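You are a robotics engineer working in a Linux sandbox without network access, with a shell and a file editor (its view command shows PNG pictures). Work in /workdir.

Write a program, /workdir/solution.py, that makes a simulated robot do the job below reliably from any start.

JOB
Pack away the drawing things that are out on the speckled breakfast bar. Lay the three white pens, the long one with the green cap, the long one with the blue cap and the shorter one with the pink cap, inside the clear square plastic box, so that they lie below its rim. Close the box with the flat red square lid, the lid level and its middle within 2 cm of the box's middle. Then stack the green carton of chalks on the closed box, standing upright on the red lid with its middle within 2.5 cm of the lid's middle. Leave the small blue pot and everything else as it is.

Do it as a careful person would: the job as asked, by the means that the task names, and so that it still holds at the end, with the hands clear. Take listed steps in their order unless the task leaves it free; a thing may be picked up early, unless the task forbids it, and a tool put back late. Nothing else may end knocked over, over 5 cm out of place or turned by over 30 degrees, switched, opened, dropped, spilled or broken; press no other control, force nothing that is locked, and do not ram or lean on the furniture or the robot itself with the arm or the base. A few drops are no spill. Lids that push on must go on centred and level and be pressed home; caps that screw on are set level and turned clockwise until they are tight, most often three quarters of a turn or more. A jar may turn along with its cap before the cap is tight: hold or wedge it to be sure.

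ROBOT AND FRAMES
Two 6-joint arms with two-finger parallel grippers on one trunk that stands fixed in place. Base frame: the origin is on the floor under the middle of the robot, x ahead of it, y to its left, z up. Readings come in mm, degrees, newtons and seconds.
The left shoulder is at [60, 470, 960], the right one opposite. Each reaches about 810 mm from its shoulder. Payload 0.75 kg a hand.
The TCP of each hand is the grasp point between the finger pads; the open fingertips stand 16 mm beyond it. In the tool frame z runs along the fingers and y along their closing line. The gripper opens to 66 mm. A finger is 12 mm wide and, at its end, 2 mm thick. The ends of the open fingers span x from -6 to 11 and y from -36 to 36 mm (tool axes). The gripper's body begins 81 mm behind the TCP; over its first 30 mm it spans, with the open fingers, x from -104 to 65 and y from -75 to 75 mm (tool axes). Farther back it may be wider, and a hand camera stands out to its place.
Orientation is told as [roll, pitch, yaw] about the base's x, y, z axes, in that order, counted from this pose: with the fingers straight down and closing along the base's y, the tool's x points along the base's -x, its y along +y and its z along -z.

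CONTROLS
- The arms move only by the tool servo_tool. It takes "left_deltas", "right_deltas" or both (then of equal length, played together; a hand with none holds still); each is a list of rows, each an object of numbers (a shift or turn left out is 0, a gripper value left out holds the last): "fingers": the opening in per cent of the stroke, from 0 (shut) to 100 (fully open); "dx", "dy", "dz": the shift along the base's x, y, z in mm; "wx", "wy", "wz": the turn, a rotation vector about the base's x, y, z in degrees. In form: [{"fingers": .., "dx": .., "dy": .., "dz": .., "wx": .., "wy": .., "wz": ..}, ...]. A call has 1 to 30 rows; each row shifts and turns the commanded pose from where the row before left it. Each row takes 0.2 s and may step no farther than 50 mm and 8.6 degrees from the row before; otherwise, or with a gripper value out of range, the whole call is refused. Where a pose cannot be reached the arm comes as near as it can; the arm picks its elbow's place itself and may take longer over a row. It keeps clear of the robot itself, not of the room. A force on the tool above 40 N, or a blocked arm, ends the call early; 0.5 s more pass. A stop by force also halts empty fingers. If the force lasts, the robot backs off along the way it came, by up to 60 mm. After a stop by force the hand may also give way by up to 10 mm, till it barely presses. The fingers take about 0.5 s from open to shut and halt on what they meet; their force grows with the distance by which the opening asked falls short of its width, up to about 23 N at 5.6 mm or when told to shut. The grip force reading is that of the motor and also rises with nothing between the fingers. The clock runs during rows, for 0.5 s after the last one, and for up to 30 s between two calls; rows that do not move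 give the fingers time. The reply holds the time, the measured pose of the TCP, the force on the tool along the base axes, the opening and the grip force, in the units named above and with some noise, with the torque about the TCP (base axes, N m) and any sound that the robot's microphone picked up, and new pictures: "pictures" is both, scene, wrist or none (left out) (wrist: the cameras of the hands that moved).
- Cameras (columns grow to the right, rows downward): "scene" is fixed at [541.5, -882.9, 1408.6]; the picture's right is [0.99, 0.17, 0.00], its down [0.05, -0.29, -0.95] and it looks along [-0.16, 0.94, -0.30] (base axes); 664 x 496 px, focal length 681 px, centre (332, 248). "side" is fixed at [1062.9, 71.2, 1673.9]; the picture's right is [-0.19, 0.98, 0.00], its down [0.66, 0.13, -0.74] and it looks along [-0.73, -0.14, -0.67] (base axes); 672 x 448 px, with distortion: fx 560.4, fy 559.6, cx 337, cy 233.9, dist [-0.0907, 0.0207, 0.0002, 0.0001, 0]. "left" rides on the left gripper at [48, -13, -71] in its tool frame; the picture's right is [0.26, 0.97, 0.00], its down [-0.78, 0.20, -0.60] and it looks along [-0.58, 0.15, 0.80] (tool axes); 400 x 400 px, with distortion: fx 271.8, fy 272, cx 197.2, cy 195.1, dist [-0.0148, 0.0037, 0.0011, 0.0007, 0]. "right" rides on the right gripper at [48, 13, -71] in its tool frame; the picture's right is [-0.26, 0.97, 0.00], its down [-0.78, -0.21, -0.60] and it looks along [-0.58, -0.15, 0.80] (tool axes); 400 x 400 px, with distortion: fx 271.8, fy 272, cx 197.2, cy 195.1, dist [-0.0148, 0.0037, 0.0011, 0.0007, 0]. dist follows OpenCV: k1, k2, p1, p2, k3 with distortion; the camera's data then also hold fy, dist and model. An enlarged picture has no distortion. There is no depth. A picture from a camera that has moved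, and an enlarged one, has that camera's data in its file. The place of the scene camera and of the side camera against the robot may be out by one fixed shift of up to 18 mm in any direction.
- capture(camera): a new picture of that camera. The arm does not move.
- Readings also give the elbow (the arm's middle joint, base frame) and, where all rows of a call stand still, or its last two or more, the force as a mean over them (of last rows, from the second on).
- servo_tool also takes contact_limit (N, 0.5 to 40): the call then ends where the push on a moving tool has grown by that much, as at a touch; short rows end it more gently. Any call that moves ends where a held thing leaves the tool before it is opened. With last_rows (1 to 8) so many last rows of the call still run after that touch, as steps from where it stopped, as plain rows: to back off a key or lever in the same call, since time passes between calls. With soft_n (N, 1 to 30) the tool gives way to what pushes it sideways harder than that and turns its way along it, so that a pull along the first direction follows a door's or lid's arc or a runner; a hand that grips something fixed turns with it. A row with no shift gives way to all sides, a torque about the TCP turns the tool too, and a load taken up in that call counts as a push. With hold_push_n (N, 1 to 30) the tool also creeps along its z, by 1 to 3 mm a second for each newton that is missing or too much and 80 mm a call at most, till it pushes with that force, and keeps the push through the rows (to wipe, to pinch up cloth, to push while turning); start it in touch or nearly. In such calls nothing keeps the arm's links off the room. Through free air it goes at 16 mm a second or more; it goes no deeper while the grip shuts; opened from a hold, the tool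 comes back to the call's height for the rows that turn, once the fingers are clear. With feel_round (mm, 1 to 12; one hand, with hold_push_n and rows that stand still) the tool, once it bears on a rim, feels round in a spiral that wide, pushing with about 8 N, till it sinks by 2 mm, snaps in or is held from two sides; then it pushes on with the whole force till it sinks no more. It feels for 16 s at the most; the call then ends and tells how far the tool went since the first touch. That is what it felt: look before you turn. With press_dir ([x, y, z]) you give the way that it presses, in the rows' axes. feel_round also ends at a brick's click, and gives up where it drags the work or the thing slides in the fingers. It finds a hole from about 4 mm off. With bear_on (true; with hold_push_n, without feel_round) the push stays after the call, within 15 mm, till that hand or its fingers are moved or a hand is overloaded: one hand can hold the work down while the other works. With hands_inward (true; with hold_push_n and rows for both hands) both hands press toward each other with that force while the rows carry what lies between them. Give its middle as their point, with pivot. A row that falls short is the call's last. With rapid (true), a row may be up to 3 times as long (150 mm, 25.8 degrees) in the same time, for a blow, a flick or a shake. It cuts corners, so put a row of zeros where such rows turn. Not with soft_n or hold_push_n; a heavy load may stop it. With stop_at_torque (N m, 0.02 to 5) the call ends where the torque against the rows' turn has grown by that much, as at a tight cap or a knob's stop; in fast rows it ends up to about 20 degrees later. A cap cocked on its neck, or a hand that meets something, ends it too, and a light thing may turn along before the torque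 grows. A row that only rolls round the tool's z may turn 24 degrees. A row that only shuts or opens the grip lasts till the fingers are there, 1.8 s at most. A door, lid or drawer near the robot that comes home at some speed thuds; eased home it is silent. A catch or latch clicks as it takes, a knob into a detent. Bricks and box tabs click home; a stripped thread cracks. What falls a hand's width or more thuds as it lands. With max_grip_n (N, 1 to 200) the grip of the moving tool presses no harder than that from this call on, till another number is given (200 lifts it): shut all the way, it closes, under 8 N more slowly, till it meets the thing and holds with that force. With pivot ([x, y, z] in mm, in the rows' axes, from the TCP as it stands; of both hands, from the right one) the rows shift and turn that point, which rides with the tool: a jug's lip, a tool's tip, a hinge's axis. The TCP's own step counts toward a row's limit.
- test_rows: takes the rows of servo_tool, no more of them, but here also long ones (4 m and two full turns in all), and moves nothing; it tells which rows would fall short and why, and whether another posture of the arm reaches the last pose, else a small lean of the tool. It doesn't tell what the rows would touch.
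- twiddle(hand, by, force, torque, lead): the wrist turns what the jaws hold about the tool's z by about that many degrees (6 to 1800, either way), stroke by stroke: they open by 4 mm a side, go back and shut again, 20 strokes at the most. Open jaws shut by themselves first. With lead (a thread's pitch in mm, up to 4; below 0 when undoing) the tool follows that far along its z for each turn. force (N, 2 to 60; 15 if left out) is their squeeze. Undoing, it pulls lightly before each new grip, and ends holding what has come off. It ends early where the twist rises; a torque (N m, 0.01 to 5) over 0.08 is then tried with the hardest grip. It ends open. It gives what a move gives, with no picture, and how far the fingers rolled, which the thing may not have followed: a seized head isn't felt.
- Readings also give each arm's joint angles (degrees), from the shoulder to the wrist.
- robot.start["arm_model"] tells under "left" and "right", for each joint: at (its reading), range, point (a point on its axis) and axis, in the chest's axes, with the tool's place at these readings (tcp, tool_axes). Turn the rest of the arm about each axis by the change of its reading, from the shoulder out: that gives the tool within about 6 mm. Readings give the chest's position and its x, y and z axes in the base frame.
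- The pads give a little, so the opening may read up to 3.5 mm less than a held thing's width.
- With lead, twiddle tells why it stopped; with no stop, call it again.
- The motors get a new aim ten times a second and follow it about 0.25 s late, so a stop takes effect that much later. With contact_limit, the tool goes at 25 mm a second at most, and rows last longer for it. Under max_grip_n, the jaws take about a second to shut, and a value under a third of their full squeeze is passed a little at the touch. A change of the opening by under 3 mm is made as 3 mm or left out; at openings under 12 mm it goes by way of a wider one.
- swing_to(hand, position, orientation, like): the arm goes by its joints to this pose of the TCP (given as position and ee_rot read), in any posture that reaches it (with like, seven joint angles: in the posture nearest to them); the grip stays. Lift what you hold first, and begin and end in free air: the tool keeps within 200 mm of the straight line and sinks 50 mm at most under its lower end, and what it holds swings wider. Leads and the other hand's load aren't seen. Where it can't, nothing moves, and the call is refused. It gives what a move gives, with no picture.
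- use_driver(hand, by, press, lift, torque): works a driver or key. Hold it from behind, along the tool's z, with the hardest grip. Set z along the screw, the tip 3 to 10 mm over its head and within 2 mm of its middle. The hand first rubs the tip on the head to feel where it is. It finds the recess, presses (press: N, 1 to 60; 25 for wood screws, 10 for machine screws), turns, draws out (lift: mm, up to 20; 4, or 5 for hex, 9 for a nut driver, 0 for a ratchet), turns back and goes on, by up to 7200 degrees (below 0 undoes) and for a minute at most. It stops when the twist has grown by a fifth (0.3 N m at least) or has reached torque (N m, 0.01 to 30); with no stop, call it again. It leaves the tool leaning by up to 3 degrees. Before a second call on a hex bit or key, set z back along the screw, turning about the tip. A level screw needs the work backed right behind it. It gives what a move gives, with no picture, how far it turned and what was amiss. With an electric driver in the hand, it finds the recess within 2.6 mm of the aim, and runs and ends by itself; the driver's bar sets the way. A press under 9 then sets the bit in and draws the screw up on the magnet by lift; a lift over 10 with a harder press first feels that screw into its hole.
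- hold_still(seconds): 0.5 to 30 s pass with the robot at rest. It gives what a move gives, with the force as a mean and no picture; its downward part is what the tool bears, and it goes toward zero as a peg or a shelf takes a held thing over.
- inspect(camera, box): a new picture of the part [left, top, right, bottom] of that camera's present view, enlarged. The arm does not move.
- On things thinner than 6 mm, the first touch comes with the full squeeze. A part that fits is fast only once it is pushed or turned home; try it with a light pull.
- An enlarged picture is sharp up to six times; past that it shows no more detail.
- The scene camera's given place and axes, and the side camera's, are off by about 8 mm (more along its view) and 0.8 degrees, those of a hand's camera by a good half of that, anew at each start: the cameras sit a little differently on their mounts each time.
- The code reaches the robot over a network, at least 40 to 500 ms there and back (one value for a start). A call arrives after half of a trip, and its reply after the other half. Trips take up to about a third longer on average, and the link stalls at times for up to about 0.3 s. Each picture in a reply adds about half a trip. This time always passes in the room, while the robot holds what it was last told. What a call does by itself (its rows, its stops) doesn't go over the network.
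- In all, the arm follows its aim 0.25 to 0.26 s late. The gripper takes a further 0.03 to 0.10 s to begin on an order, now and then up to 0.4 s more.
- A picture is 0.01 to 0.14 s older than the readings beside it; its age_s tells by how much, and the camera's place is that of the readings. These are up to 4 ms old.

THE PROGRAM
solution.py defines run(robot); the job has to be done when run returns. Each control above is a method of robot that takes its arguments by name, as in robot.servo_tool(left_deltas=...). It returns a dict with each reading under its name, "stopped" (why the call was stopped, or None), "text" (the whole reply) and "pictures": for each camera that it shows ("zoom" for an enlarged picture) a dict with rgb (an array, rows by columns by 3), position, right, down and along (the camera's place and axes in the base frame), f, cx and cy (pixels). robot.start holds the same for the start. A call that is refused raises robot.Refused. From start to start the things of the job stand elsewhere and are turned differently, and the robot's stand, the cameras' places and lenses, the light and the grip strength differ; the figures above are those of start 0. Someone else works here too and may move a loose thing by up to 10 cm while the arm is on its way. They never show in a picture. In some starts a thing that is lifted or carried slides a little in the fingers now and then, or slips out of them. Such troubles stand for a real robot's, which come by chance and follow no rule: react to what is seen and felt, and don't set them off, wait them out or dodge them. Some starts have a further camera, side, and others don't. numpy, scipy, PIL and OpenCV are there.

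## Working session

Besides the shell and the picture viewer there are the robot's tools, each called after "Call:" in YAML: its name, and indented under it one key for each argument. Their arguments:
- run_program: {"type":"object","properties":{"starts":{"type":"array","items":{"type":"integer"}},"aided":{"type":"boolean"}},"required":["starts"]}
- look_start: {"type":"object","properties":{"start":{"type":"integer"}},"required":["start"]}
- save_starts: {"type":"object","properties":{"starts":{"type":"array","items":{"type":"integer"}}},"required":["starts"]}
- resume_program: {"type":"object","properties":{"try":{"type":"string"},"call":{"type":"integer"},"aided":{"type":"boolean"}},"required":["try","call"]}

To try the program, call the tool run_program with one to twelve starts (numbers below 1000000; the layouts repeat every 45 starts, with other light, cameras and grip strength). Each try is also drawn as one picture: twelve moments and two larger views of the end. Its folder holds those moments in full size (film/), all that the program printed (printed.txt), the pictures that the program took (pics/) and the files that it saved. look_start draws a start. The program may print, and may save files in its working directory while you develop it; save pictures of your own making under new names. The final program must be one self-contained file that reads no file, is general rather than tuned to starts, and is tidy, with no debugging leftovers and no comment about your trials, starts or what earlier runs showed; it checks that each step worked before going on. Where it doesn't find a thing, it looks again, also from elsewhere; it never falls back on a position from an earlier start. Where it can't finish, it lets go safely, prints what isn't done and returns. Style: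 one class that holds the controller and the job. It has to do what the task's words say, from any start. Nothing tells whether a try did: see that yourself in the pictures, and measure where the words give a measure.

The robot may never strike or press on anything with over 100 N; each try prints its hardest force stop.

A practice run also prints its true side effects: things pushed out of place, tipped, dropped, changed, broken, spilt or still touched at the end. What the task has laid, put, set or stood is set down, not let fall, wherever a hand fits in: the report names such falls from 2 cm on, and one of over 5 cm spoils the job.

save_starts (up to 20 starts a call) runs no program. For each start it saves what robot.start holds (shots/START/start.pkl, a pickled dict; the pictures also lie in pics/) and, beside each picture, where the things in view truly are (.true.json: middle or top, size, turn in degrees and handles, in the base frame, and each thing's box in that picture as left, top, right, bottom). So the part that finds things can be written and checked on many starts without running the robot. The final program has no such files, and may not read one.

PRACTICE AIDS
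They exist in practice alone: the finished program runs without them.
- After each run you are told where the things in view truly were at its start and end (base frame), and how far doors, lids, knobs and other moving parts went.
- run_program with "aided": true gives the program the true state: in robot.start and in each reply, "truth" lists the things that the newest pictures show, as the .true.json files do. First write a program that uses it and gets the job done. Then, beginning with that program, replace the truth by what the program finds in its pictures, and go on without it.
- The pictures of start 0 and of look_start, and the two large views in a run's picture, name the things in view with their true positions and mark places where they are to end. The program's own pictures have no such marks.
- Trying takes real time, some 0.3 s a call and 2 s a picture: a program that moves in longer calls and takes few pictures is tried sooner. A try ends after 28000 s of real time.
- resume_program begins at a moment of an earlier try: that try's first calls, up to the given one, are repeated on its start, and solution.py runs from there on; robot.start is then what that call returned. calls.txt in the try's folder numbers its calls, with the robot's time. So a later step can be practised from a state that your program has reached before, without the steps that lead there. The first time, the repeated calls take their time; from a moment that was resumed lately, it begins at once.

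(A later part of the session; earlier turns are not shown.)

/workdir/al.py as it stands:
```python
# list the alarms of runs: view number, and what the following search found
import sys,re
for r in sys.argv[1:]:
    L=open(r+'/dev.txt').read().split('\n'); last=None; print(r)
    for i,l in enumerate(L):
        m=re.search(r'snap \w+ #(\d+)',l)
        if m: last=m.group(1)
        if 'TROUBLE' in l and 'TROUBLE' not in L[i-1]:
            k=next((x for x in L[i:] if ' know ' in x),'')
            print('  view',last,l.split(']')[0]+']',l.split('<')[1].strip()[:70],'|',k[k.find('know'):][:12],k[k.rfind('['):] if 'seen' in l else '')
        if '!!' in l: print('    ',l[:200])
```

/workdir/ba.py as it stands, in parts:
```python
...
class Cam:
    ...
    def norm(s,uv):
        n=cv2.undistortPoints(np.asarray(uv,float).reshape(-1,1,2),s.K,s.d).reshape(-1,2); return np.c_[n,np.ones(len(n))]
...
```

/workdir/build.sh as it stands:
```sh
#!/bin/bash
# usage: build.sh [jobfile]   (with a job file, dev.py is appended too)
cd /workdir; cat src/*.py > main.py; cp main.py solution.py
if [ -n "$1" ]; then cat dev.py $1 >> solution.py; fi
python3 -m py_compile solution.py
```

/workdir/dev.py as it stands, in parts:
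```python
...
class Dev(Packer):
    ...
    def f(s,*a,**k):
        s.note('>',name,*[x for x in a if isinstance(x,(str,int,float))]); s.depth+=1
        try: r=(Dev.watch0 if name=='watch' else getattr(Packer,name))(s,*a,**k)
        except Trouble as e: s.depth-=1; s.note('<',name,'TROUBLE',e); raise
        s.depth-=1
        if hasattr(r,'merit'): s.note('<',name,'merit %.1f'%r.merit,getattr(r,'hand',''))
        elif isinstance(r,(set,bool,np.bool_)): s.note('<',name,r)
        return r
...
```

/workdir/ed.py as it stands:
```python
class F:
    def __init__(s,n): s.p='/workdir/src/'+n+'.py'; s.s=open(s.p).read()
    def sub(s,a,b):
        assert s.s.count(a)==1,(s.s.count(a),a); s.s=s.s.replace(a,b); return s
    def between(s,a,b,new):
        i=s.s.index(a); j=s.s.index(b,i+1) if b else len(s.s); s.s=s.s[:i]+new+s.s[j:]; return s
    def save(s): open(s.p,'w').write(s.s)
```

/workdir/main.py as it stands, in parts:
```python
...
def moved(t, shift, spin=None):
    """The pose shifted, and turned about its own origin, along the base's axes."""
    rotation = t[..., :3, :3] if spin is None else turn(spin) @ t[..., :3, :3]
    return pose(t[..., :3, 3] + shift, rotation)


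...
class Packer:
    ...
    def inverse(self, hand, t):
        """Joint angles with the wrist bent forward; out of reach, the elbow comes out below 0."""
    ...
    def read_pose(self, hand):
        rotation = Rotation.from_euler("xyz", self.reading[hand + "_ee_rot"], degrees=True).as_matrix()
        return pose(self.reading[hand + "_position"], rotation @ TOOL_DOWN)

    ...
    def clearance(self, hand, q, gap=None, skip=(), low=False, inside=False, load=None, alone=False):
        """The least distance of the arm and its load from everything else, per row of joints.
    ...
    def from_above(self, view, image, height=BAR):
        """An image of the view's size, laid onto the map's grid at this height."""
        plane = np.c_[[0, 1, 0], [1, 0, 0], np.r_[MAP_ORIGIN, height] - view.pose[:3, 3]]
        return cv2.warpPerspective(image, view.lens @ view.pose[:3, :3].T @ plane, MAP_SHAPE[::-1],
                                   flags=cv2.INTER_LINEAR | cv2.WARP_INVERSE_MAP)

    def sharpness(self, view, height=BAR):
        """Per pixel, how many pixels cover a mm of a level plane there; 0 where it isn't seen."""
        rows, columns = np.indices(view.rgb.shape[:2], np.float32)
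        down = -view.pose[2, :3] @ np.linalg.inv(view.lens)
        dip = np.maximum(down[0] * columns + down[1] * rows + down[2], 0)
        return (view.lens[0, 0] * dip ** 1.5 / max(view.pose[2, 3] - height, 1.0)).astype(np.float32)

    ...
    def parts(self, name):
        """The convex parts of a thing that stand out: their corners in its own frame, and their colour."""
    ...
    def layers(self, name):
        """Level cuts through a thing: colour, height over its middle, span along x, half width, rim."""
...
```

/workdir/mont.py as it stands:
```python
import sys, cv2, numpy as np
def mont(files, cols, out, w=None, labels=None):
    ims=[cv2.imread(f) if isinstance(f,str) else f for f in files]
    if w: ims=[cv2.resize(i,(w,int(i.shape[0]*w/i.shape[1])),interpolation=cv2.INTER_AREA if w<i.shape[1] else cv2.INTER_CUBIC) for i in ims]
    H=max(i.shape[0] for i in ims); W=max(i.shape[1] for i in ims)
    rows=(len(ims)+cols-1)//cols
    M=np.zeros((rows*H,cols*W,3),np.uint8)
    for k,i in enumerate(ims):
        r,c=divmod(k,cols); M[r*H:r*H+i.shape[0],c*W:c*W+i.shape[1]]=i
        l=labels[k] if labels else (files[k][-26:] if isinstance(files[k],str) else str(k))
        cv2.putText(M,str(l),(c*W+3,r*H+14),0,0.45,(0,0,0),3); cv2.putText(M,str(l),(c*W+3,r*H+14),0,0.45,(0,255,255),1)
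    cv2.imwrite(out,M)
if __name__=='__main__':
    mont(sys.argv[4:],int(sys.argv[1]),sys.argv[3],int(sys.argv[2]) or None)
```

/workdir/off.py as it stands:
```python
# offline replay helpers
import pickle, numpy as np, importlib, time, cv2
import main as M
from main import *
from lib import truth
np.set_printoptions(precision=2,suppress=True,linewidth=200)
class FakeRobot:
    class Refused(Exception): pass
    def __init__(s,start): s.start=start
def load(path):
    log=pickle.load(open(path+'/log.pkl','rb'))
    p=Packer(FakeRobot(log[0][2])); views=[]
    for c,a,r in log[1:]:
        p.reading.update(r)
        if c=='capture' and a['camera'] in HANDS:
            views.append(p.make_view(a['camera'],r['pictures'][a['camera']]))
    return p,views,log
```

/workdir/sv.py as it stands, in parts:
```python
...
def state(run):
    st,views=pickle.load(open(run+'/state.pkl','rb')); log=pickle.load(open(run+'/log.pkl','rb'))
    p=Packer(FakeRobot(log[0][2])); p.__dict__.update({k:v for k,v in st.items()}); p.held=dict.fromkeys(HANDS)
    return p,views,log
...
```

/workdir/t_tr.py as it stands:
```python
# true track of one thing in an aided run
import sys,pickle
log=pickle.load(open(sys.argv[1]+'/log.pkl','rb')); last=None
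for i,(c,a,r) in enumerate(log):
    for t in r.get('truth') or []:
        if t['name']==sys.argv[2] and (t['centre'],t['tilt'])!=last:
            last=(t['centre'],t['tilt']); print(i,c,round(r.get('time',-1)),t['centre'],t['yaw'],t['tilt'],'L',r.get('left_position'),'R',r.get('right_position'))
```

```bash
cd /workdir; python3 al.py runs/025_* && python3 slip.py runs/025_*; grep -n -B32 -A22 '!!' runs/025_start200/dev.txt | cut -c1-200
```

```text
runs/025_start181
  view 60 [190 t463 w1308] review TROUBLE not seen where expected: the box | know box [34 [ 1.5 -2.3 -0.   0.  -0.  -0.3]
runs/025_start184
  view 33 [108 t289 w779] review TROUBLE not seen where expected: the pink pen | know pink [5 [56.9 74.2  0.  -0.   0.  -0.3]
runs/025_start186
runs/025_start192
  view 64 [214 t439 w1301] watch TROUBLE the carton has slid in the fingers | know box [ 4 
runs/025_start195
  view 30 [95 t233 w597] review TROUBLE not seen where expected: the pink pen | know pink [5 [38.3 55.1  0.  -0.   0.   0.4]
runs/025_start200
     [196 t434 w1232]    !! [] stopped in row 3 (left hand): the force on the tool passed its limit at 40 N (the readings are from after the stop); the commanded pose is now the measured one
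  view 61 [196 t434 w1232] lower TROUBLE the left arm was stopped on its way | know box [42 
025_start181 green 3/2 2/1; blue 2/0 1/0 2/0; pink 2/0 2/0 2/1 11/15 11/15 11/15; lid 4/2 4/1 5/0 3/0 3/1; carton 2/1 3/1 JUMPS []
025_start184 green 4/0 2/1; blue 2/0 2/1 23/13; pink 2/0 2/0; lid 3/1 2/0 2/0 2/0; carton 3/0 2/2 JUMPS [(107, 'pink marker pen', [36.0, 46.0]), (108, 'pink marker pen', [20.0, 27.0])]
025_start186 green 1/1 2/0; blue 6/9 6/9 5/9 5/10 13/2 13/2 13/2; pink 3/1 1/1; lid 5/1 4/0 1/0 1/0; carton 1/1 2/1 JUMPS []
025_start192 green 3/4 1/1; blue 2/0 2/1; pink 1/1 2/1 2/0; lid 5/1 1/0 1/1 2/0; carton 13/0 0/2 1/2 3/0 JUMPS []
025_start195 green 2/0 1/0; blue 5/0 1/0; pink 2/0 2/0 2/1 45/18; lid 4/1 1/0 1/0 1/0; carton 2/0 1/1 JUMPS [(94, 'pink marker pen', [18.0, 26.0]), (95, 'pink marker pen', [17.0, 24.0])]
025_start200 green 1/0 1/0 3/4 25/11; blue 1/0 1/1; pink 2/0 2/0 1/0 2/0 2/0; lid 5/1 2/1 2/0 1/0; carton 1/0 0/2 JUMPS []
252-[179 t396 w1128]    know box [423.2 180.1 945. ] yaw 0.2 tilt 0.0 [-0.1  0.3  0.   0.   0.   0. ]
253-[179 t396 w1128]    know lid [423.2 178.5 981.6] yaw 0.2 tilt 0.5 [-0.1  0.3  0.6 -0.4  0.3  0. ]
254-[179 t396 w1128]  > stack_carton
255-[179 t396 w1128]   > plan_carton
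256-[179 t396 w1128]   < plan_carton merit 11.1 left
257-[179 t396 w1128]   > lift_carton
258-[179 t396 w1128]    > take 12.0
259-[181 t403 w1143]     snap left #56 False  q [ 49  38  48 -87  49  87]
260-[181 t403 w1143]     > review
261-[181 t403 w1143]     < review False
262-[182 t404 w1148]     > verify carton left
263-[183 t404 w1149]      snap left #57 False  q [  49   40   61 -100   50  108]
264-[183 t404 w1149]      > review carton
265-[183 t404 w1149]      < review False
266-[185 t412 w1166]      snap right #58 True [-0.1  0.8  0.   0.1  0.1  0.1] q [  35    3   85  -13   21 -137]
267-[185 t412 w1166]      > review carton
268-[185 t412 w1167]      < review True
269-[186 t413 w1170]     gap left 62.0 -> 61.9 0.0
270-[187 t416 w1175]     settle left [ 0.4 -3.3 -1.3 -0.2  0.1 -0.1] -> [ 0.4 -3.3 -1.3 -0.2  0.1 -0.1] 0
271-[188 t416 w1176]     snap right #59 True [0.2 0.9 0.  0.1 0.1 0.1] q [  35    3   85  -13   21 -137]
272-[188 t416 w1176]     > review carton
273-[188 t416 w1176]     < review True
274-[189 t419 w1182]     settle left [ 0.7  0.8 -0.8 -0.1 -0.  -0.1] -> [ 0.7  0.8 -0.8 -0.1 -0.  -0.1] 0
275-[190 t419 w1183]     snap right #60 True [0.3 1.1 0.1 0.  0.1 0. ] q [  35    3   85  -13   21 -138]
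276-[190 t419 w1183]     > review carton
277-[190 t419 w1183]     < review True
278-[191 t421 w1187]     settle left [-1.1 -0.5  0.8  0.2  0.1  0.3] -> [-1.1 -0.5  0.8  0.2  0.1  0.3] 0
279-[192 t421 w1188]     snap right #61 True [0.2 1.1 0.2 0.1 0.1 0.1] q [  35    3   85  -13   21 -137]
280-[192 t421 w1188]     > review carton
281-[192 t421 w1188]     < review True
282-[193 t424 w1197]     gap left 0 -> 39.4 10.3
283-[194 t426 w1202]   > lower left lid
284:[196 t434 w1232]    !! [] stopped in row 3 (left hand): the force on the tool passed its limit at 40 N (the readings are from after the stop); the commanded pose is now the measured one
285-[196 t434 w1232]   < lower TROUBLE the left arm was stopped on its way
286-[196 t434 w1232]  < stack_carton TROUBLE the left arm was stopped on its way
287-[196 t434 w1232]  > stack_carton
288-[196 t434 w1232]   > lower left lid
289-[197 t439 w1248]    > oversee left lid 4
290-[200 t447 w1276]     snap right #62 True [-0.3  0.4  0.2 -0.1  0.1  0. ] q [  35   21   43   29   67 -162]
291-[200 t447 w1276]     > watch left 2.5
292-[200 t447 w1276]      in hand carton [ 0.7  0.4  0.9  0.1 -2.6  1.1]
293-[200 t447 w1276]     < watch True
294-[200 t447 w1276]     > review lid
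295-[200 t447 w1276]      know box [422.5 179.1 945. ] yaw 0.5 tilt 0.0 [-0.7 -1.   0.   0.  -0.   0.3]
296-[200 t447 w1276]      know lid [422.5 177.6 981.6] yaw 0.5 tilt 0.5 [-0.7 -1.  -0.   0.  -0.   0.3]
297-[200 t447 w1276]     < review True
298-[200 t447 w1276]    < oversee True
299-[201 t449 w1282]    settle left [-0.4  0.5  0.2 -0.   0.3 -0.1] -> [-0.4  0.5  0.2 -0.   0.3 -0.1] 0
300-[202 t449 w1284]    snap right #63 True [-0.3  0.5  0.4 -0.2  0.1  0. ] q [  35   21   43   29   67 -162]
301-[202 t449 w1284]    > watch left 5.0
302-[202 t449 w1284]     in hand carton [-0.3  0.1 -0.   0.1 -0.   0.2]
303-[202 t449 w1284]    < watch True
304-[202 t449 w1284]    > review
305-[202 t449 w1284]    < review False
306-[204 t453 w1297]   gap left 66.0 -> 66.0 0.0
```

```bash
cd /workdir && python3 t_tr.py runs/025_start200 'food box' | cut -c1-140;  python3 t_tr.py runs/025_start200 'green felt pen' | cut -c1-140; python3 t_tr.py runs/025_start200 'blue felt pen' | cut -c1-140; python3 t_tr.py runs/025_start200 'pink marker pen' | cut -c1-140; cat lg.py
```

```text
0 start 0 [426.0, 172.0, 945.0] 90.0 0 L [300.0, 188.1, 1173.0] R [300.4, -470.6, 1158.6]
85 servo_tool 206 [421.0, 175.0, 945.0] 90.0 0 L [435.8, 163.7, 935.4] R [472.2, -22.4, 1141.3]
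0 start 0 [362.0, 70.0, 916.0] 90.0 90 L [300.0, 188.1, 1173.0] R [300.4, -470.6, 1158.6]
47 servo_tool 122 [363.0, 69.0, 917.0] 90.0 90 L [338.2, 65.7, 927.2] R [213.9, -398.3, 1167.9]
48 servo_tool 124 [339.0, 68.0, 969.0] 90.0 90 L [314.7, 65.1, 979.1] R [213.7, -398.3, 1167.9]
49 servo_tool 127 [339.0, 66.0, 1033.0] 90.0 90 L [314.5, 63.6, 1043.9] R [213.6, -398.4, 1167.9]
50 servo_tool 130 [417.0, 182.0, 1058.0] 134.0 77 L [402.0, 165.8, 1072.5] R [213.4, -398.5, 1168.0]
55 servo_tool 144 [417.0, 180.0, 1009.0] 134.0 74 L [402.6, 163.6, 1025.4] R [496.6, -80.8, 1177.0]
57 servo_tool 147 [416.0, 177.0, 958.0] 134.0 74 L [401.6, 160.7, 974.2] R [496.9, -81.1, 1177.1]
58 servo_tool 148 [416.0, 179.0, 939.0] 134.0 74 L [402.2, 162.3, 955.8] R [497.0, -81.1, 1177.1]
59 servo_tool 149 [422.0, 170.0, 920.0] 138.0 90 L [402.6, 162.8, 954.5] R [497.0, -81.1, 1177.0]
85 servo_tool 206 [419.0, 171.0, 920.0] -42.0 90 L [435.8, 163.7, 935.4] R [472.2, -22.4, 1141.3]
86 servo_tool 208 [412.0, 178.0, 920.0] -68.0 90 L [436.1, 163.5, 935.1] R [472.3, -22.3, 1141.3]
0 start 0 [362.0, 320.0, 916.0] 90.0 90 L [300.0, 188.1, 1173.0] R [300.4, -470.6, 1158.6]
75 servo_tool 182 [363.0, 320.0, 916.0] 90.0 90 L [365.2, 319.1, 927.1] R [211.5, -399.3, 1164.3]
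76 servo_tool 184 [363.0, 320.0, 974.0] 90.0 90 L [365.6, 318.8, 985.8] R [211.4, -399.3, 1164.3]
77 servo_tool 187 [363.0, 318.0, 1038.0] 90.0 90 L [365.2, 317.5, 1049.1] R [211.3, -399.4, 1164.3]
78 servo_tool 190 [434.0, 165.0, 1042.0] 135.0 90 L [434.5, 166.0, 1053.3] R [211.2, -399.2, 1164.3]
79 servo_tool 197 [434.0, 164.0, 1042.0] 135.0 90 L [434.4, 164.6, 1053.2] R [471.2, -23.4, 1140.9]
82 servo_tool 201 [435.0, 162.0, 995.0] 135.0 90 L [436.3, 162.5, 1006.3] R [471.9, -22.8, 1141.1]
84 servo_tool 204 [436.0, 165.0, 946.0] 135.0 90 L [437.0, 165.6, 957.4] R [472.1, -22.5, 1141.3]
85 servo_tool 206 [435.0, 163.0, 924.0] 135.0 88 L [435.8, 163.7, 935.4] R [472.2, -22.4, 1141.3]
86 servo_tool 208 [435.0, 163.0, 920.0] 138.0 90 L [436.1, 163.5, 935.1] R [472.3, -22.3, 1141.3]
118 servo_tool 270 [434.0, 163.0, 920.0] 138.0 90 L [459.0, 185.2, 955.0] R [322.1, 136.8, 1099.1]
0 start 0 [550.0, 152.0, 917.0] 0.0 90 L [300.0, 188.1, 1173.0] R [300.4, -470.6, 1158.6]
103 servo_tool 239 [550.0, 151.0, 917.0] -1.0 90 L [550.9, 171.3, 926.8] R [212.6, -400.8, 1164.5]
104 servo_tool 242 [554.0, 170.0, 973.0] -1.0 90 L [555.0, 190.2, 983.0] R [212.5, -401.0, 1164.6]
105 servo_tool 244 [555.0, 171.0, 1038.0] -1.0 90 L [554.8, 191.5, 1048.0] R [212.4, -401.0, 1164.6]
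106 servo_tool 247 [462.0, 168.0, 1052.0] -5.0 108 L [459.5, 183.9, 1068.2] R [212.3, -401.1, 1164.6]
109 servo_tool 255 [461.0, 168.0, 1053.0] -5.0 108 L [458.3, 184.0, 1068.8] R [338.4, 44.2, 1085.6]
112 servo_tool 261 [461.0, 167.0, 1054.0] -5.0 108 L [458.1, 183.9, 1070.1] R [322.5, 136.3, 1098.9]
114 servo_tool 264 [463.0, 169.0, 1012.0] -5.0 108 L [460.2, 185.4, 1027.7] R [322.3, 136.4, 1099.2]
116 servo_tool 267 [461.0, 170.0, 958.0] -5.0 108 L [458.7, 185.6, 974.2] R [322.2, 136.6, 1099.3]
117 servo_tool 269 [461.0, 169.0, 939.0] -5.0 108 L [458.6, 184.8, 955.2] R [322.1, 136.7, 1099.2]
118 servo_tool 270 [477.0, 168.0, 928.0] -1.0 98 L [459.0, 185.2, 955.0] R [322.1, 136.8, 1099.1]
119 servo_tool 274 [477.0, 168.0, 929.0] -1.0 98 L [457.5, 185.6, 1071.9] R [322.1, 136.7, 1098.9]
154 servo_tool 343 [477.0, 168.0, 928.0] -1.0 98 L [322.9, 170.6, 989.0] R [395.7, 62.7, 1135.5]
173 servo_tool 384 [477.0, 167.0, 928.0] -1.0 98 L [328.2, 174.2, 1005.6] R [212.4, -400.5, 1169.2]
# usage: lg.py run from to   prints calls
import sys,pickle,numpy as np
np.set_printoptions(precision=1,suppress=True,linewidth=220)
log=pickle.load(open(sys.argv[1]+'/log.pkl','rb'))
last={}
for i,(c,a,r) in enumerate(log):
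    ch=[]
    for t in r.get('truth') or []:
        if t['name'] in ('food box lid','chalks box','food box','green felt pen','blue felt pen','pink marker pen','snack pot'):
            v=(*t['centre'],t['yaw'],t.get('tilt'))
            if last.get(t['name'])!=v: ch.append((t['name'],v))
            last[t['name']]=v
    if not int(sys.argv[2])<=i<=int(sys.argv[3]): continue
    h=[k[:-7] for k in a if k.endswith('_deltas')]
    if h:
        h=h[0]; rows=a[h+'_deltas']; d=np.sum([[x.get(k,0) for k in ('dx','dy','dz','wx','wy','wz')] for x in rows],0)
        print(i,'t%.0f'%r['time'],h,len(rows),d,'fing' if 'fingers' in rows[0] else '','pos',np.array(r[h+'_position']),np.array(r[h+'_ee_rot']),'F',np.array(r[h+'_wrist_force']),'gap',r[h+'_finger_gap'],(r['stopped'] or '')[:60],[l for l in r['text'].split('\n') if 'sound' in l or 'heard' in l],ch or '')
    else: print(i,c,a,ch or '')
```

```bash
cd /workdir && python3 lg.py runs/025_start200 191 199 | cut -c1-330; cat > t_tmp.py <<'E'
from sv import *
p,views,log=state('runs/025_start200')
th=views[61][2]; p.things=dict(th)
h='left'
for i in (194,195,196,197):
    c,a,r=log[i]; print(i,r['left_joint angles'],r['left_elbow'],r['left_wrist_force'],r['left_ft_torque']); 
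print(log[196][2]['text'])
p.reading.update(log[194][2]); t=p.read_pose(h)
for i in (195,196):
    print('call',i)
    for row in log[i][1]['left_deltas']:
        t=moved(t,[row[k] for k in ('dx','dy','dz')],np.array([row[k] for k in ('wx','wy','wz')]))
        q=p.inverse(h,t); print(t[:3,3],q,'clear %.0f'%p.clearance(h,q,40,skip=['carton'])[0])
E
python3 t_tmp.py
```

```text
191 t421 left 4 [22.   1.  -6.3 -0.1 -0.1 -0.1]  pos [ 680.    69.3 1070.7] [-94.  -87.2  93.7] F [-23.7  20.9   1.3] gap 61.9  [] 
192 capture {'camera': 'right'} 
193 t424 left 2 [0. 0. 0. 0. 0. 0.] fing pos [ 680.9   68.7 1070.5] [-95.2 -87.3  94.9] F [-19.7  17.6   0. ] gap 39.4  [] 
194 t426 left 3 [-2.4  2.1 28.9 -0.8 -0.8 -0. ]  pos [ 680.9   68.8 1077.1] [-75.1 -87.7  74.8] F [-15.   14.8  -6.4] gap 39.4  [] [('chalks box', (686.0, 69.0, 1006.0, 0.0, 1))]
195 t433 right 30 [-320.1 -241.5  -43.3   64.1   95.3 -112.6]  pos [ 213.5 -399.1 1164.5] [  0.4 -11.4  24.3] F [7.3 2.2 6.2] gap 66.0  [] [('chalks box', (686.0, 69.0, 1009.0, 0.0, 0))]
196 t434 left 20 [-268.4  106.6   87.9   -1.6    1.6   29.6]  pos [ 674.    70.  1076.4] [-61.  -87.8  61.7] F [-25.2  22.1  -3.1] gap 39.4 stopped in row 3 (left hand): the force on the tool passed i [] [('chalks box', (679.0, 71.0, 1006.0, 1.0, 1))]
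197 t439 left 21 [-260.3  106.2   92.5   -1.9    0.6   28.6]  pos [ 419.2  168.8 1163. ] [-62.7 -87.9  91.5] F [  9.9 -20.1  -1.1] gap 39.4  [] [('chalks box', (424.0, 172.0, 1093.0, 29.0, 1))]
198 t446 right 30 [258.  328.1  80.8  -2.1 -90.  144.4]  pos [ 472.3  -70.8 1238.5] [ -48.7   30.8 -178.3] F [-15.8 -12.5 -12. ] gap 66.0  [] [('chalks box', (423.0, 173.0, 1093.0, 29.0, 1))]
199 t447 right 2 [ 2.5  4.7 -0.3 -0.1 -2.   1.4]  pos [ 476.2  -65.5 1239.6] [ -48.9   33.  -177. ] F [-16.6 -11.5 -12.9] gap 66.0  [] 
194 [43.5, 55.5, 0.0, 34.9, -89.5, 43.2, 92.0] [264.0, 277.0, 1080.8] [-15.0, 14.8, -6.4] [0.08, -0.07, 0.12]
195 [43.5, 55.4, 0.0, 34.5, -89.4, 43.2, 92.0] [264.0, 277.0, 1080.8] [-6.5, 6.1, -4.3] [0.04, -0.1, 0.07]
196 [44.2, 54.1, 0.0, 37.4, -89.8, 44.9, 92.8] [259.1, 276.0, 1087.9] [-25.2, 22.1, -3.1] [0.12, -0.13, 0.37]
197 [65.1, 17.0, 0.0, 85.1, -88.2, 93.6, 104.0] [121.1, 339.1, 1229.0] [9.9, -20.1, -1.1] [0.05, -0.03, -0.42]
time: 434.1
left_position: [674.0, 70.0, 1076.4]
left_ee_rot: [-61.0, -87.8, 61.7]
left_wrist_force: [-25.2, 22.1, -3.1]
left_ft_torque: [0.12, -0.13, 0.37]
left_finger_gap: 39.4
left_grasp_force: 9.5
left_joint angles: [44.2, 54.1, 0.0, 37.4, -89.8, 44.9, 92.8]
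left_elbow: [259.1, 276.0, 1087.9]
right_position: [212.3, -399.0, 1164.5]
right_ee_rot: [0.6, -11.1, 24.2]
right_wrist_force: [1.0, 2.3, 4.1]
right_ft_torque: [-0.16, 0.16, -0.07]
right_finger_gap: 66.0
right_grasp_force: 0.1
right_joint angles: [24.3, -38.7, 0.0, 103.2, 0.6, 104.4, 0.2]
right_elbow: [-69.0, -528.0, 1231.1]
left joints allow a turn about the tool's z of: [270.0, -80.0]
chest position: [0.2, -0.0, 960.2]
chest axes: [[1.0, 0.0, -0.0001], [0.0, 1.0, 0.0], [0.0001, 0.0, 1.0]]
stops so far: 1, the hardest at 40 N
stopped in row 3 (left hand): the force on the tool passed its limit at 40 N (the readings are from after the stop); the commanded pose is now the measured one
call 195Traceback (most recent call last):
  File "/workdir/t_tmp.py", line 11, in <module>
    for row in log[i][1]['left_deltas']:
               ~~~~~~~~~^^^^^^^^^^^^^^^
KeyError: 'left_deltas'
```

View /workdir/runs/025_start200/film.png

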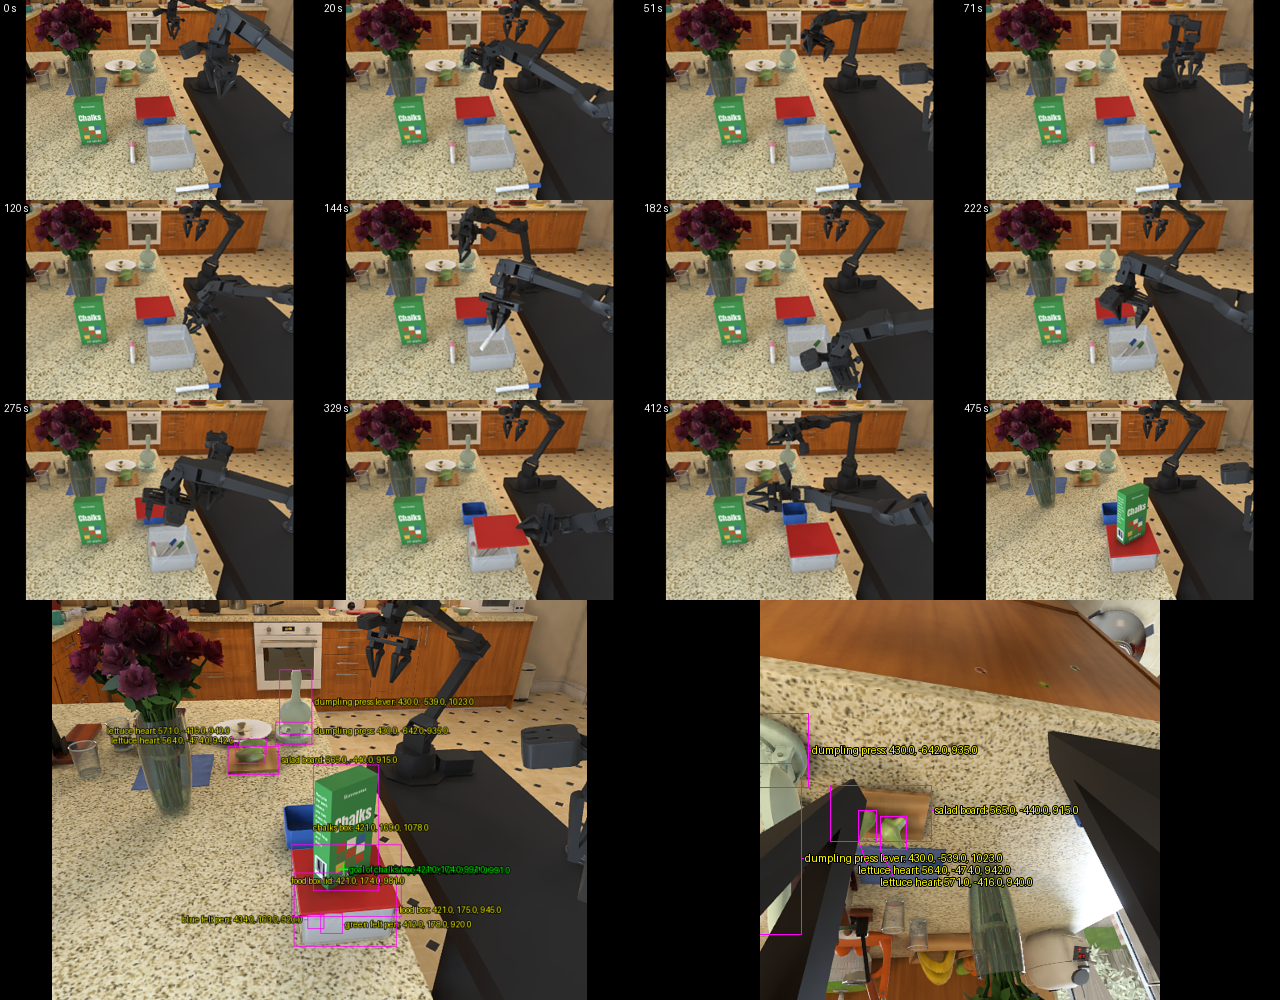

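```bash
cd /workdir && cat > t_force.py <<'E'
import sys,pickle,numpy as np
rows=[]
for run in sys.argv[1:]:
    log=pickle.load(open(run+'/log.pkl','rb')); R=[]
    for i,(c,a,r) in enumerate(log):
        for h in ('left','right'):
            if h+'_deltas' in a: R.append((np.linalg.norm(r[h+'_wrist_force']),r[h+'_joint angles'][3],i,h))
    R.sort(reverse=True); rows+=[x[:2] for x in R]
    print(run[5:].ljust(14),' '.join('%.0fN@%.0f(%d)'%x[:3] for x in R[:4]),'min elbow %.0f'%min(x[1] for x in R))
A=np.array(rows)
for lo in range(20,100,6):
    m=(A[:,1]>=lo)&(A[:,1]<lo+6)
    if m.any(): print(lo,m.sum(),np.round(np.percentile(A[m,0],[50,90,100])))
E
python3 t_force.py runs/02[1-5]_* runs/01[78]_*
```

```text
021_start104   32N@38(184) 32N@38(185) 31N@35(26) 31N@38(186) min elbow 25
021_start113   37N@46(10) 36N@32(106) 36N@31(8) 35N@34(17) min elbow 31
021_start116   35N@31(103) 34N@27(79) 34N@39(88) 33N@37(25) min elbow 27
021_start13    31N@39(72) 30N@49(205) 30N@37(26) 29N@38(11) min elbow 21
021_start24    30N@31(8) 29N@46(28) 26N@48(50) 25N@33(63) min elbow 31
021_start57    36N@34(25) 35N@35(166) 35N@42(116) 33N@28(160) min elbow 28
022_start13    32N@49(103) 30N@33(110) 30N@35(26) 30N@40(74) min elbow 33
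022_start17    36N@47(28) 36N@38(26) 35N@31(164) 35N@38(116) min elbow 31
022_start24    30N@46(10) 30N@34(128) 30N@32(8) 28N@46(28) min elbow 32
022_start5     28N@52(102) 28N@32(124) 28N@44(221) 28N@53(223) min elbow 29
022_start57    36N@34(25) 31N@34(16) 28N@52(21) 26N@54(14) min elbow 34
022_start8     34N@34(128) 34N@47(28) 34N@36(53) 33N@37(108) min elbow 29
023_start151   35N@31(121) 33N@53(230) 31N@38(26) 30N@39(125) min elbow 30
023_start153   31N@29(35) 31N@36(26) 30N@37(75) 28N@49(17) min elbow 29
023_start154   35N@44(92) 34N@47(10) 33N@31(8) 32N@48(28) min elbow 29
023_start156   35N@35(73) 30N@35(25) 30N@49(112) 29N@59(107) min elbow 35
023_start162   33N@34(72) 32N@39(101) 30N@41(167) 30N@34(25) min elbow 32
023_start164   33N@47(10) 33N@33(26) 32N@36(151) 31N@39(8) min elbow 28
024_start138   32N@32(26) 32N@48(28) 31N@43(102) 31N@34(6) min elbow 32
024_start145   34N@49(28) 34N@37(8) 34N@37(77) 33N@44(107) min elbow 29
024_start146   33N@47(10) 33N@29(8) 33N@32(129) 30N@38(26) min elbow 29
024_start157   35N@46(10) 35N@40(26) 33N@31(8) 32N@33(209) min elbow 28
024_start163   32N@38(139) 31N@29(141) 31N@49(68) 30N@33(12) min elbow 29
024_start180   37N@46(10) 36N@29(8) 36N@37(107) 30N@44(182) min elbow 24
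025_start181   34N@46(10) 32N@48(29) 32N@36(27) 31N@37(17) min elbow 31
025_start184   34N@37(113) 34N@36(14) 33N@36(202) 32N@39(129) min elbow 28
025_start186   35N@31(71) 35N@35(26) 34N@38(11) 32N@51(61) min elbow 30
025_start192   35N@31(35) 35N@32(120) 34N@32(74) 34N@30(215) min elbow 22
025_start195   35N@37(77) 34N@36(120) 33N@42(105) 32N@38(11) min elbow 30
025_start200   36N@47(10) 35N@26(105) 35N@26(8) 34N@37(196) min elbow 26
017_start91    33N@48(28) 33N@34(12) 31N@37(26) 29N@32(62) min elbow 32
017_start92    37N@34(25) 29N@28(16) 29N@30(118) 29N@58(81) min elbow 27
017_start93    33N@36(8) 30N@28(35) 27N@60(171) 26N@62(71) min elbow 28
017_start97    33N@46(10) 31N@37(26) 31N@28(181) 30N@27(8) min elbow 27
017_start98    36N@44(81) 34N@46(110) 33N@46(10) 30N@34(26) min elbow 30
017_start99    33N@36(11) 32N@36(82) 30N@36(26) 29N@53(70) min elbow 36
018_start15    34N@35(25) 31N@52(92) 31N@55(71) 31N@45(68) min elbow 29
018_start17    35N@39(26) 32N@32(8) 31N@39(187) 31N@46(28) min elbow 32
018_start22    33N@35(25) 32N@33(57) 31N@32(178) 30N@47(100) min elbow 29
018_start5     30N@33(110) 29N@34(26) 28N@32(105) 28N@33(117) min elbow 32
018_start6     35N@37(26) 33N@31(195) 33N@42(220) 32N@40(8) min elbow 30
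018_start9     34N@34(16) 34N@42(143) 33N@40(172) 33N@39(100) min elbow 31
20 6 [28. 35. 35.]
26 66 [29. 34. 36.]
32 137 [30. 34. 37.]
38 110 [26. 33. 36.]
44 280 [23. 31. 37.]
50 606 [19. 27. 33.]
56 654 [18. 26. 30.]
62 493 [19. 24. 28.]
68 554 [14. 23. 26.]
74 386 [11. 21. 24.]
80 341 [13. 20. 23.]
86 371 [13. 18. 22.]
92 310 [13. 17. 20.]
98 749 [12. 14. 18.]
```

```bash
cd /workdir && cp -r src v/src_025 && ./build.sh && wc -l solution.py && awk 'length>120{print FILENAME": "FNR}' solution.py; grep -n "open(\|pickle\|truth\|import \|print(" solution.py; grep -n "#" solution.py | cut -c1-140; python3 - <<'E'
import ast,re
src=open('solution.py').read(); T=ast.parse(src)
names=[n.name for n in ast.walk(T) if isinstance(n,(ast.FunctionDef,ast.ClassDef))]
names+=[t.id for n in T.body if isinstance(n,ast.Assign) for tt in n.targets for t in ast.walk(tt) if isinstance(t,ast.Name)]
names+=[n.attr for n in ast.walk(T) if isinstance(n,ast.Attribute) and isinstance(n.ctx,ast.Store)]
print('once only:',[n for n in set(names) if len(re.findall(r'\b'+n+r'\b',src))<2])
for f in ast.walk(T):
    if isinstance(f,ast.FunctionDef):
        st={n.id for n in ast.walk(f) if isinstance(n,ast.Name) and isinstance(n.ctx,ast.Store)}|{a.arg for a in f.args.args}
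        ld={n.id for n in ast.walk(f) if isinstance(n,ast.Name) and isinstance(n.ctx,ast.Load)}
        u=st-ld-{'_'}
        if u: print('unused in',f.name,u)
E
md5sum solution.py
```

```text
1938 solution.py
7:from collections import Counter
8:from contextlib import contextmanager, suppress
9:from types import SimpleNamespace as Record
11:import cv2
12:import numpy as np
13:from scipy.linalg import block_diag
14:from scipy.spatial.transform import Rotation
1913:                    print(f"Trouble: {trouble}.")
1924:                print(f"Trouble: {trouble}.")
1932:            print(f"Not done: {'; '.join(left)}.")
1934:            print("The pens are in the box, the lid is on and the carton stands on it.")
22:# The arms: links, working ranges, and the degrees by which friction and weight (per N m) hold a joint back.
36:# The bar, its map (one cell a mm), and the part of it that the hands can work on.
41:# The things. A pen has a length, a width and its cap's length; the lid is a plate with a plug under it.
52:# How deep the lid is pinched, how it slopes with its plug on the rim, and the carton's squeeze in N.
55:# How a fitted thing may shift and turn, and by how many pixels (mean, spread) a colour spills over its outline.
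199:    # ------------------------------------------------------------------ kinematics
304:    # ------------------------------------------------------------------ clearance
409:    # ------------------------------------------------------------------ motion
564:    # ------------------------------------------------------------------ pictures and the map
857:    # ------------------------------------------------------------------ finding things
1142:    # ------------------------------------------------------------------ looking round
1274:    # ------------------------------------------------------------------ planning and gripping
1512:    # ------------------------------------------------------------------ the pens
1646:    # ------------------------------------------------------------------ the lid
1780:    # ------------------------------------------------------------------ the carton
1871:    # ------------------------------------------------------------------ the job
once only: ['__init__']
unused in from_above {'self'}
unused in sharpness {'self'}
unused in parts {'self'}
unused in layers {'self'}
c949764da55c80487b288d2789ea4605  solution.py
```

```bash
cd /workdir && python3 - <<'E'
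from ed import F
F('c_map').sub("    def from_above(self, view,","    @staticmethod\n    def from_above(view,").sub("    def sharpness(self, view,","    @staticmethod\n    def sharpness(view,").save()
F('d_find').sub("    def parts(self, name):","    @staticmethod\n    def parts(name):").sub("    def layers(self, name):","    @staticmethod\n    def layers(name):").save()
E
./build.sh && diff <(cat v/src_025/*.py) solution.py; cat replay.py | head -30; timeout 550 python3 replay.py runs/025_start186 2>&1 | tail -5; cmp main.py solution.py && md5sum solution.py && cp solution.py v/final_a.py
```

```text
632c632,633
<     def from_above(self, view, image, height=BAR):
---
>     @staticmethod
>     def from_above(view, image, height=BAR):
638c639,640
<     def sharpness(self, view, height=BAR):
---
>     @staticmethod
>     def sharpness(view, height=BAR):
888c890,891
<     def parts(self, name):
---
>     @staticmethod
>     def parts(name):
905c908,909
<     def layers(self, name):
---
>     @staticmethod
>     def layers(name):
# usage: replay.py run_dir [tail]  -- runs the present solution.py (dev build) on logged replies until they part
import sys, pickle, os, importlib.util, numpy as np
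log=pickle.load(open(sys.argv[1]+'/log.pkl','rb'))
WORST=[0,0]
class End(BaseException): pass
class R:
    class Refused(Exception): pass
    def __init__(s): s.start=log[0][2]; s.i=0
    def __getattr__(s,c):
        def f(**a):
            s.i+=1
            if s.i>=len(log) or log[s.i][0]!=c or set(a)!=set(log[s.i][1]): raise End(f'parted at {s.i}/{len(log)}: {c}')
            for k,v in a.items():
                if k.endswith('_deltas'):
                    o=log[s.i][1][k]
                    e=99. if len(o)!=len(v) else max(abs(x[n]-y.get(n,99)) for x,y in zip(v,o) for n in x)
                    if e>WORST[0]: WORST[:]=[e,s.i]
            return log[s.i][2]
        return f
spec=importlib.util.spec_from_file_location('solution','/workdir/solution.py'); m=importlib.util.module_from_spec(spec); sys.modules['solution']=m; spec.loader.exec_module(m)
os.makedirs('/workdir/v/replay',exist_ok=True); os.chdir('/workdir/v/replay')
try: m.run(R())
except End as e: print(e)
print('worst difference of rows',WORST)
os.system('tail -n %s dev.txt'%(sys.argv[2] if len(sys.argv)>2 else 30))
[215 t405 w35]    snap right #64 True [-0.5 -0.   0.4  0.1  0.   0.1] q [  58   16   36  -28  100 -154]
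[215 t405 w35]    know carton [ 412.4 -101.9 1077.5] yaw -160.6 tilt 0.0 [-1.1  1.4  0.  -0.  -0.   1.3]
[215 t405 w35]  > finish
The pens are in the box, the lid is on and the carton stands on it.
worst difference of rows [0, 0]
f026960134dd1830d09644d12c56f2fd  solution.py
```

Call:
run_program:
  starts: [30,31,32,33,34]
  aided: false

```text
start 30: the program ran to its end; ended at 462 s after 223 calls; force stops 0; side effects: none; picture: runs/026_start30/film.png
truly, at the start (base frame, mm): green felt pen middle [312.0, -180.0, 916.0], turned 90.0 degrees; food box middle [346.0, -55.0, 945.0], turned -84.0 degrees; blue felt pen middle [312.0, 70.0, 916.0], turned 90.0 degrees; pink marker pen middle [500.0, -98.0, 917.0], turned 0.0 degrees; food box lid middle [400.0, -300.0, 966.0], turned 0.0 degrees; chalks box middle [655.0, -165.0, 1000.0], turned 0.0 degrees; snack pot middle [400.0, -300.0, 935.0], turned 0.0 degrees; bunch of chrysanthemums middle [690.0, -431.0, 1142.0], turned 0.0 degrees
truly, at the end (base frame, mm): green felt pen middle [340.0, -54.0, 920.0], turned 52.0 degrees; food box middle [346.0, -56.0, 945.0], turned -84.0 degrees; blue felt pen middle [347.0, -65.0, 933.0], turned 126.0 degrees; pink marker pen middle [362.0, -5.0, 921.0], turned 85.0 degrees; food box lid middle [347.0, -57.0, 981.0], turned 5.0 degrees; chalks box middle [346.0, -55.0, 1078.0], turned 1.0 degrees; snack pot middle [400.0, -300.0, 935.0], turned 0.0 degrees; dumpling press lever middle [380.0, -789.0, 1023.0], turned to 105.0 degrees (shut 0.0, open 105.0)
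truly, parts that move: dumpling press lever turns from 0 (shut) to 105 (open) degrees: 105 at the start, 105 to 105 on the way, 105 at the end; near bar stool seat turns from -180 (shut) to 180 (open) degrees: -0 at the start, -0 to -0 on the way, -0 at the end
The pens are in the box, the lid is on and the carton stands on it.

start 31: the program ran to its end; ended at 466 s after 196 calls; force stops 0; side effects: none; picture: runs/026_start31/film.png
truly, at the start (base frame, mm): green felt pen middle [312.0, -180.0, 916.0], turned 90.0 degrees; food box middle [338.0, -46.0, 945.0], turned -174.0 degrees; blue felt pen middle [312.0, 70.0, 916.0], turned 90.0 degrees; pink marker pen middle [500.0, -98.0, 917.0], turned 0.0 degrees; food box lid middle [400.0, -300.0, 966.0], turned 0.0 degrees; chalks box middle [651.0, -172.0, 1000.0], turned 0.0 degrees; snack pot middle [400.0, -300.0, 935.0], turned 0.0 degrees; bunch of chrysanthemums middle [690.0, -431.0, 1142.0], turned 0.0 degrees
truly, at the end (base frame, mm): green felt pen middle [329.0, -38.0, 920.0], turned 140.0 degrees; food box middle [338.0, -46.0, 945.0], turned -174.0 degrees; blue felt pen middle [339.0, -47.0, 920.0], turned -59.0 degrees; pink marker pen middle [329.0, 6.0, 929.0], turned 99.0 degrees; food box lid middle [337.0, -46.0, 981.0], turned 6.0 degrees; chalks box middle [335.0, -45.0, 1078.0], turned 49.0 degrees; snack pot middle [400.0, -300.0, 935.0], turned 0.0 degrees
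truly, parts that move: near bar stool seat turns from -180 (shut) to 180 (open) degrees: -0 at the start, -0 to -0 on the way, -0 at the end
The pens are in the box, the lid is on and the carton stands on it.

start 32: the program ran to its end; ended at 455 s after 223 calls; force stops 0; side effects: none; picture: runs/026_start32/film.png
truly, at the start (base frame, mm): green felt pen middle [312.0, -180.0, 916.0], turned 90.0 degrees; food box middle [364.0, -53.0, 945.0], turned -175.0 degrees; blue felt pen middle [312.0, 70.0, 916.0], turned 90.0 degrees; pink marker pen middle [500.0, -98.0, 917.0], turned 0.0 degrees; food box lid middle [400.0, -300.0, 966.0], turned 0.0 degrees; chalks box middle [591.0, -127.0, 1000.0], turned 0.0 degrees; snack pot middle [400.0, -300.0, 935.0], turned 0.0 degrees
truly, at the end (base frame, mm): green felt pen middle [352.0, -24.0, 920.0], turned 49.0 degrees; food box middle [361.0, -11.0, 945.0], turned -176.0 degrees; blue felt pen middle [370.0, -11.0, 931.0], turned 143.0 degrees; pink marker pen middle [359.0, 45.0, 929.0], turned 84.0 degrees; food box lid middle [361.0, -13.0, 981.0], turned 5.0 degrees; chalks box middle [360.0, -9.0, 1078.0], turned 50.0 degrees; snack pot middle [400.0, -300.0, 935.0], turned 0.0 degrees; dumpling press lever middle [380.0, -789.0, 1023.0], turned to 105.0 degrees (shut 0.0, open 105.0)
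truly, parts that move: dumpling press lever turns from 0 (shut) to 105 (open) degrees: 105 at the start, 105 to 105 on the way, 105 at the end; near bar stool seat turns from -180 (shut) to 180 (open) degrees: -0 at the start, -0 to -0 on the way, -0 at the end
Trouble: the carton has slid in the fingers.
The pens are in the box, the lid is on and the carton stands on it.

start 33: the program ran to its end; ended at 398 s after 192 calls; force stops 0; side effects: none; picture: runs/026_start33/film.png
truly, at the start (base frame, mm): green felt pen middle [312.0, -180.0, 916.0], turned 90.0 degrees; food box middle [353.0, -46.0, 945.0], turned 98.0 degrees; blue felt pen middle [312.0, 70.0, 916.0], turned 90.0 degrees; pink marker pen middle [500.0, -98.0, 917.0], turned 0.0 degrees; food box lid middle [400.0, -300.0, 966.0], turned 0.0 degrees; chalks box middle [692.0, -197.0, 1000.0], turned 0.0 degrees; snack pot middle [400.0, -300.0, 935.0], turned 0.0 degrees; bunch of chrysanthemums middle [690.0, -431.0, 1142.0], turned 0.0 degrees
truly, at the end (base frame, mm): green felt pen middle [353.0, -44.0, 920.0], turned 53.0 degrees; food box middle [353.0, -46.0, 945.0], turned 98.0 degrees; blue felt pen middle [364.0, -53.0, 933.0], turned 142.0 degrees; pink marker pen middle [301.0, -73.0, 921.0], turned 13.0 degrees; food box lid middle [353.0, -47.0, 981.0], turned 8.0 degrees; chalks box middle [353.0, -46.0, 1078.0], turned -8.0 degrees; snack pot middle [400.0, -300.0, 935.0], turned 0.0 degrees; dumpling press lever middle [380.0, -789.0, 1023.0], turned to 105.0 degrees (shut 0.0, open 105.0)
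truly, parts that move: dumpling press lever turns from 0 (shut) to 105 (open) degrees: 105 at the start, 105 to 105 on the way, 105 at the end; near bar stool seat turns from -180 (shut) to 180 (open) degrees: -0 at the start, -0 to -0 on the way, -0 at the end
The pens are in the box, the lid is on and the carton stands on it.

start 34: the program ran to its end; ended at 410 s after 194 calls; force stops 0; side effects: none; picture: runs/026_start34/film.png
truly, at the start (base frame, mm): green felt pen middle [312.0, 20.0, 916.0], turned 90.0 degrees; food box middle [367.0, 149.0, 945.0], turned -108.0 degrees; blue felt pen middle [312.0, 270.0, 916.0], turned 90.0 degrees; pink marker pen middle [500.0, 102.0, 917.0], turned 0.0 degrees; food box lid middle [400.0, -100.0, 966.0], turned 0.0 degrees; chalks box middle [578.0, 156.0, 1000.0], turned 0.0 degrees; dumpling press lever middle [380.0, -589.0, 1023.0], turned to 105.0 degrees (shut 0.0, open 105.0); lettuce heart middle [514.0, -524.0, 942.0], turned 0.0 degrees; lettuce heart middle [521.0, -466.0, 940.0], turned 3.0 degrees; salad board middle [515.0, -490.0, 915.0], turned 0.0 degrees; dumpling press middle [380.0, -692.0, 935.0], turned 0.0 degrees; filled dumpling wrapper middle [550.0, -655.0, 931.0], turned 0.0 degrees; blue-sprig dumpling plate middle [550.0, -690.0, 919.0], turned 86.0 degrees; filled dumpling wrapper middle [550.0, -725.0, 931.0], turned 0.0 degrees; snack pot middle [400.0, -100.0, 935.0], turned 0.0 degrees
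truly, at the end (base frame, mm): green felt pen middle [360.0, 152.0, 920.0], turned 115.0 degrees; food box middle [367.0, 149.0, 945.0], turned -108.0 degrees; blue felt pen middle [361.0, 144.0, 933.0], turned -152.0 degrees; pink marker pen middle [420.0, 107.0, 921.0], turned -17.0 degrees; food box lid middle [365.0, 148.0, 981.0], turned -18.0 degrees; chalks box middle [363.0, 146.0, 1078.0], turned 19.0 degrees; dumpling press lever middle [380.0, -589.0, 1023.0], turned to 105.0 degrees (shut 0.0, open 105.0); lettuce heart middle [521.0, -466.0, 940.0], turned 3.0 degrees; lettuce heart middle [514.0, -524.0, 942.0], turned 0.0 degrees; salad board middle [515.0, -490.0, 915.0], turned 0.0 degrees; dumpling press middle [380.0, -692.0, 935.0], turned 0.0 degrees; snack pot middle [400.0, -100.0, 935.0], turned 0.0 degrees
truly, parts that move: dumpling press lever turns from 0 (shut) to 105 (open) degrees: 105 at the start, 105 to 105 on the way, 105 at the end; near bar stool seat turns from -180 (shut) to 180 (open) degrees: -0 at the start, -0 to -0 on the way, -0 at the end
The pens are in the box, the lid is on and the carton stands on it.
```

```bash
cd /workdir && md5sum solution.py v/final_a.py; ls runs/026_start32
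```

```text
f026960134dd1830d09644d12c56f2fd  solution.py
f026960134dd1830d09644d12c56f2fd  v/final_a.py
calls.txt
film
film.png
pics
printed.txt
solution.py
```

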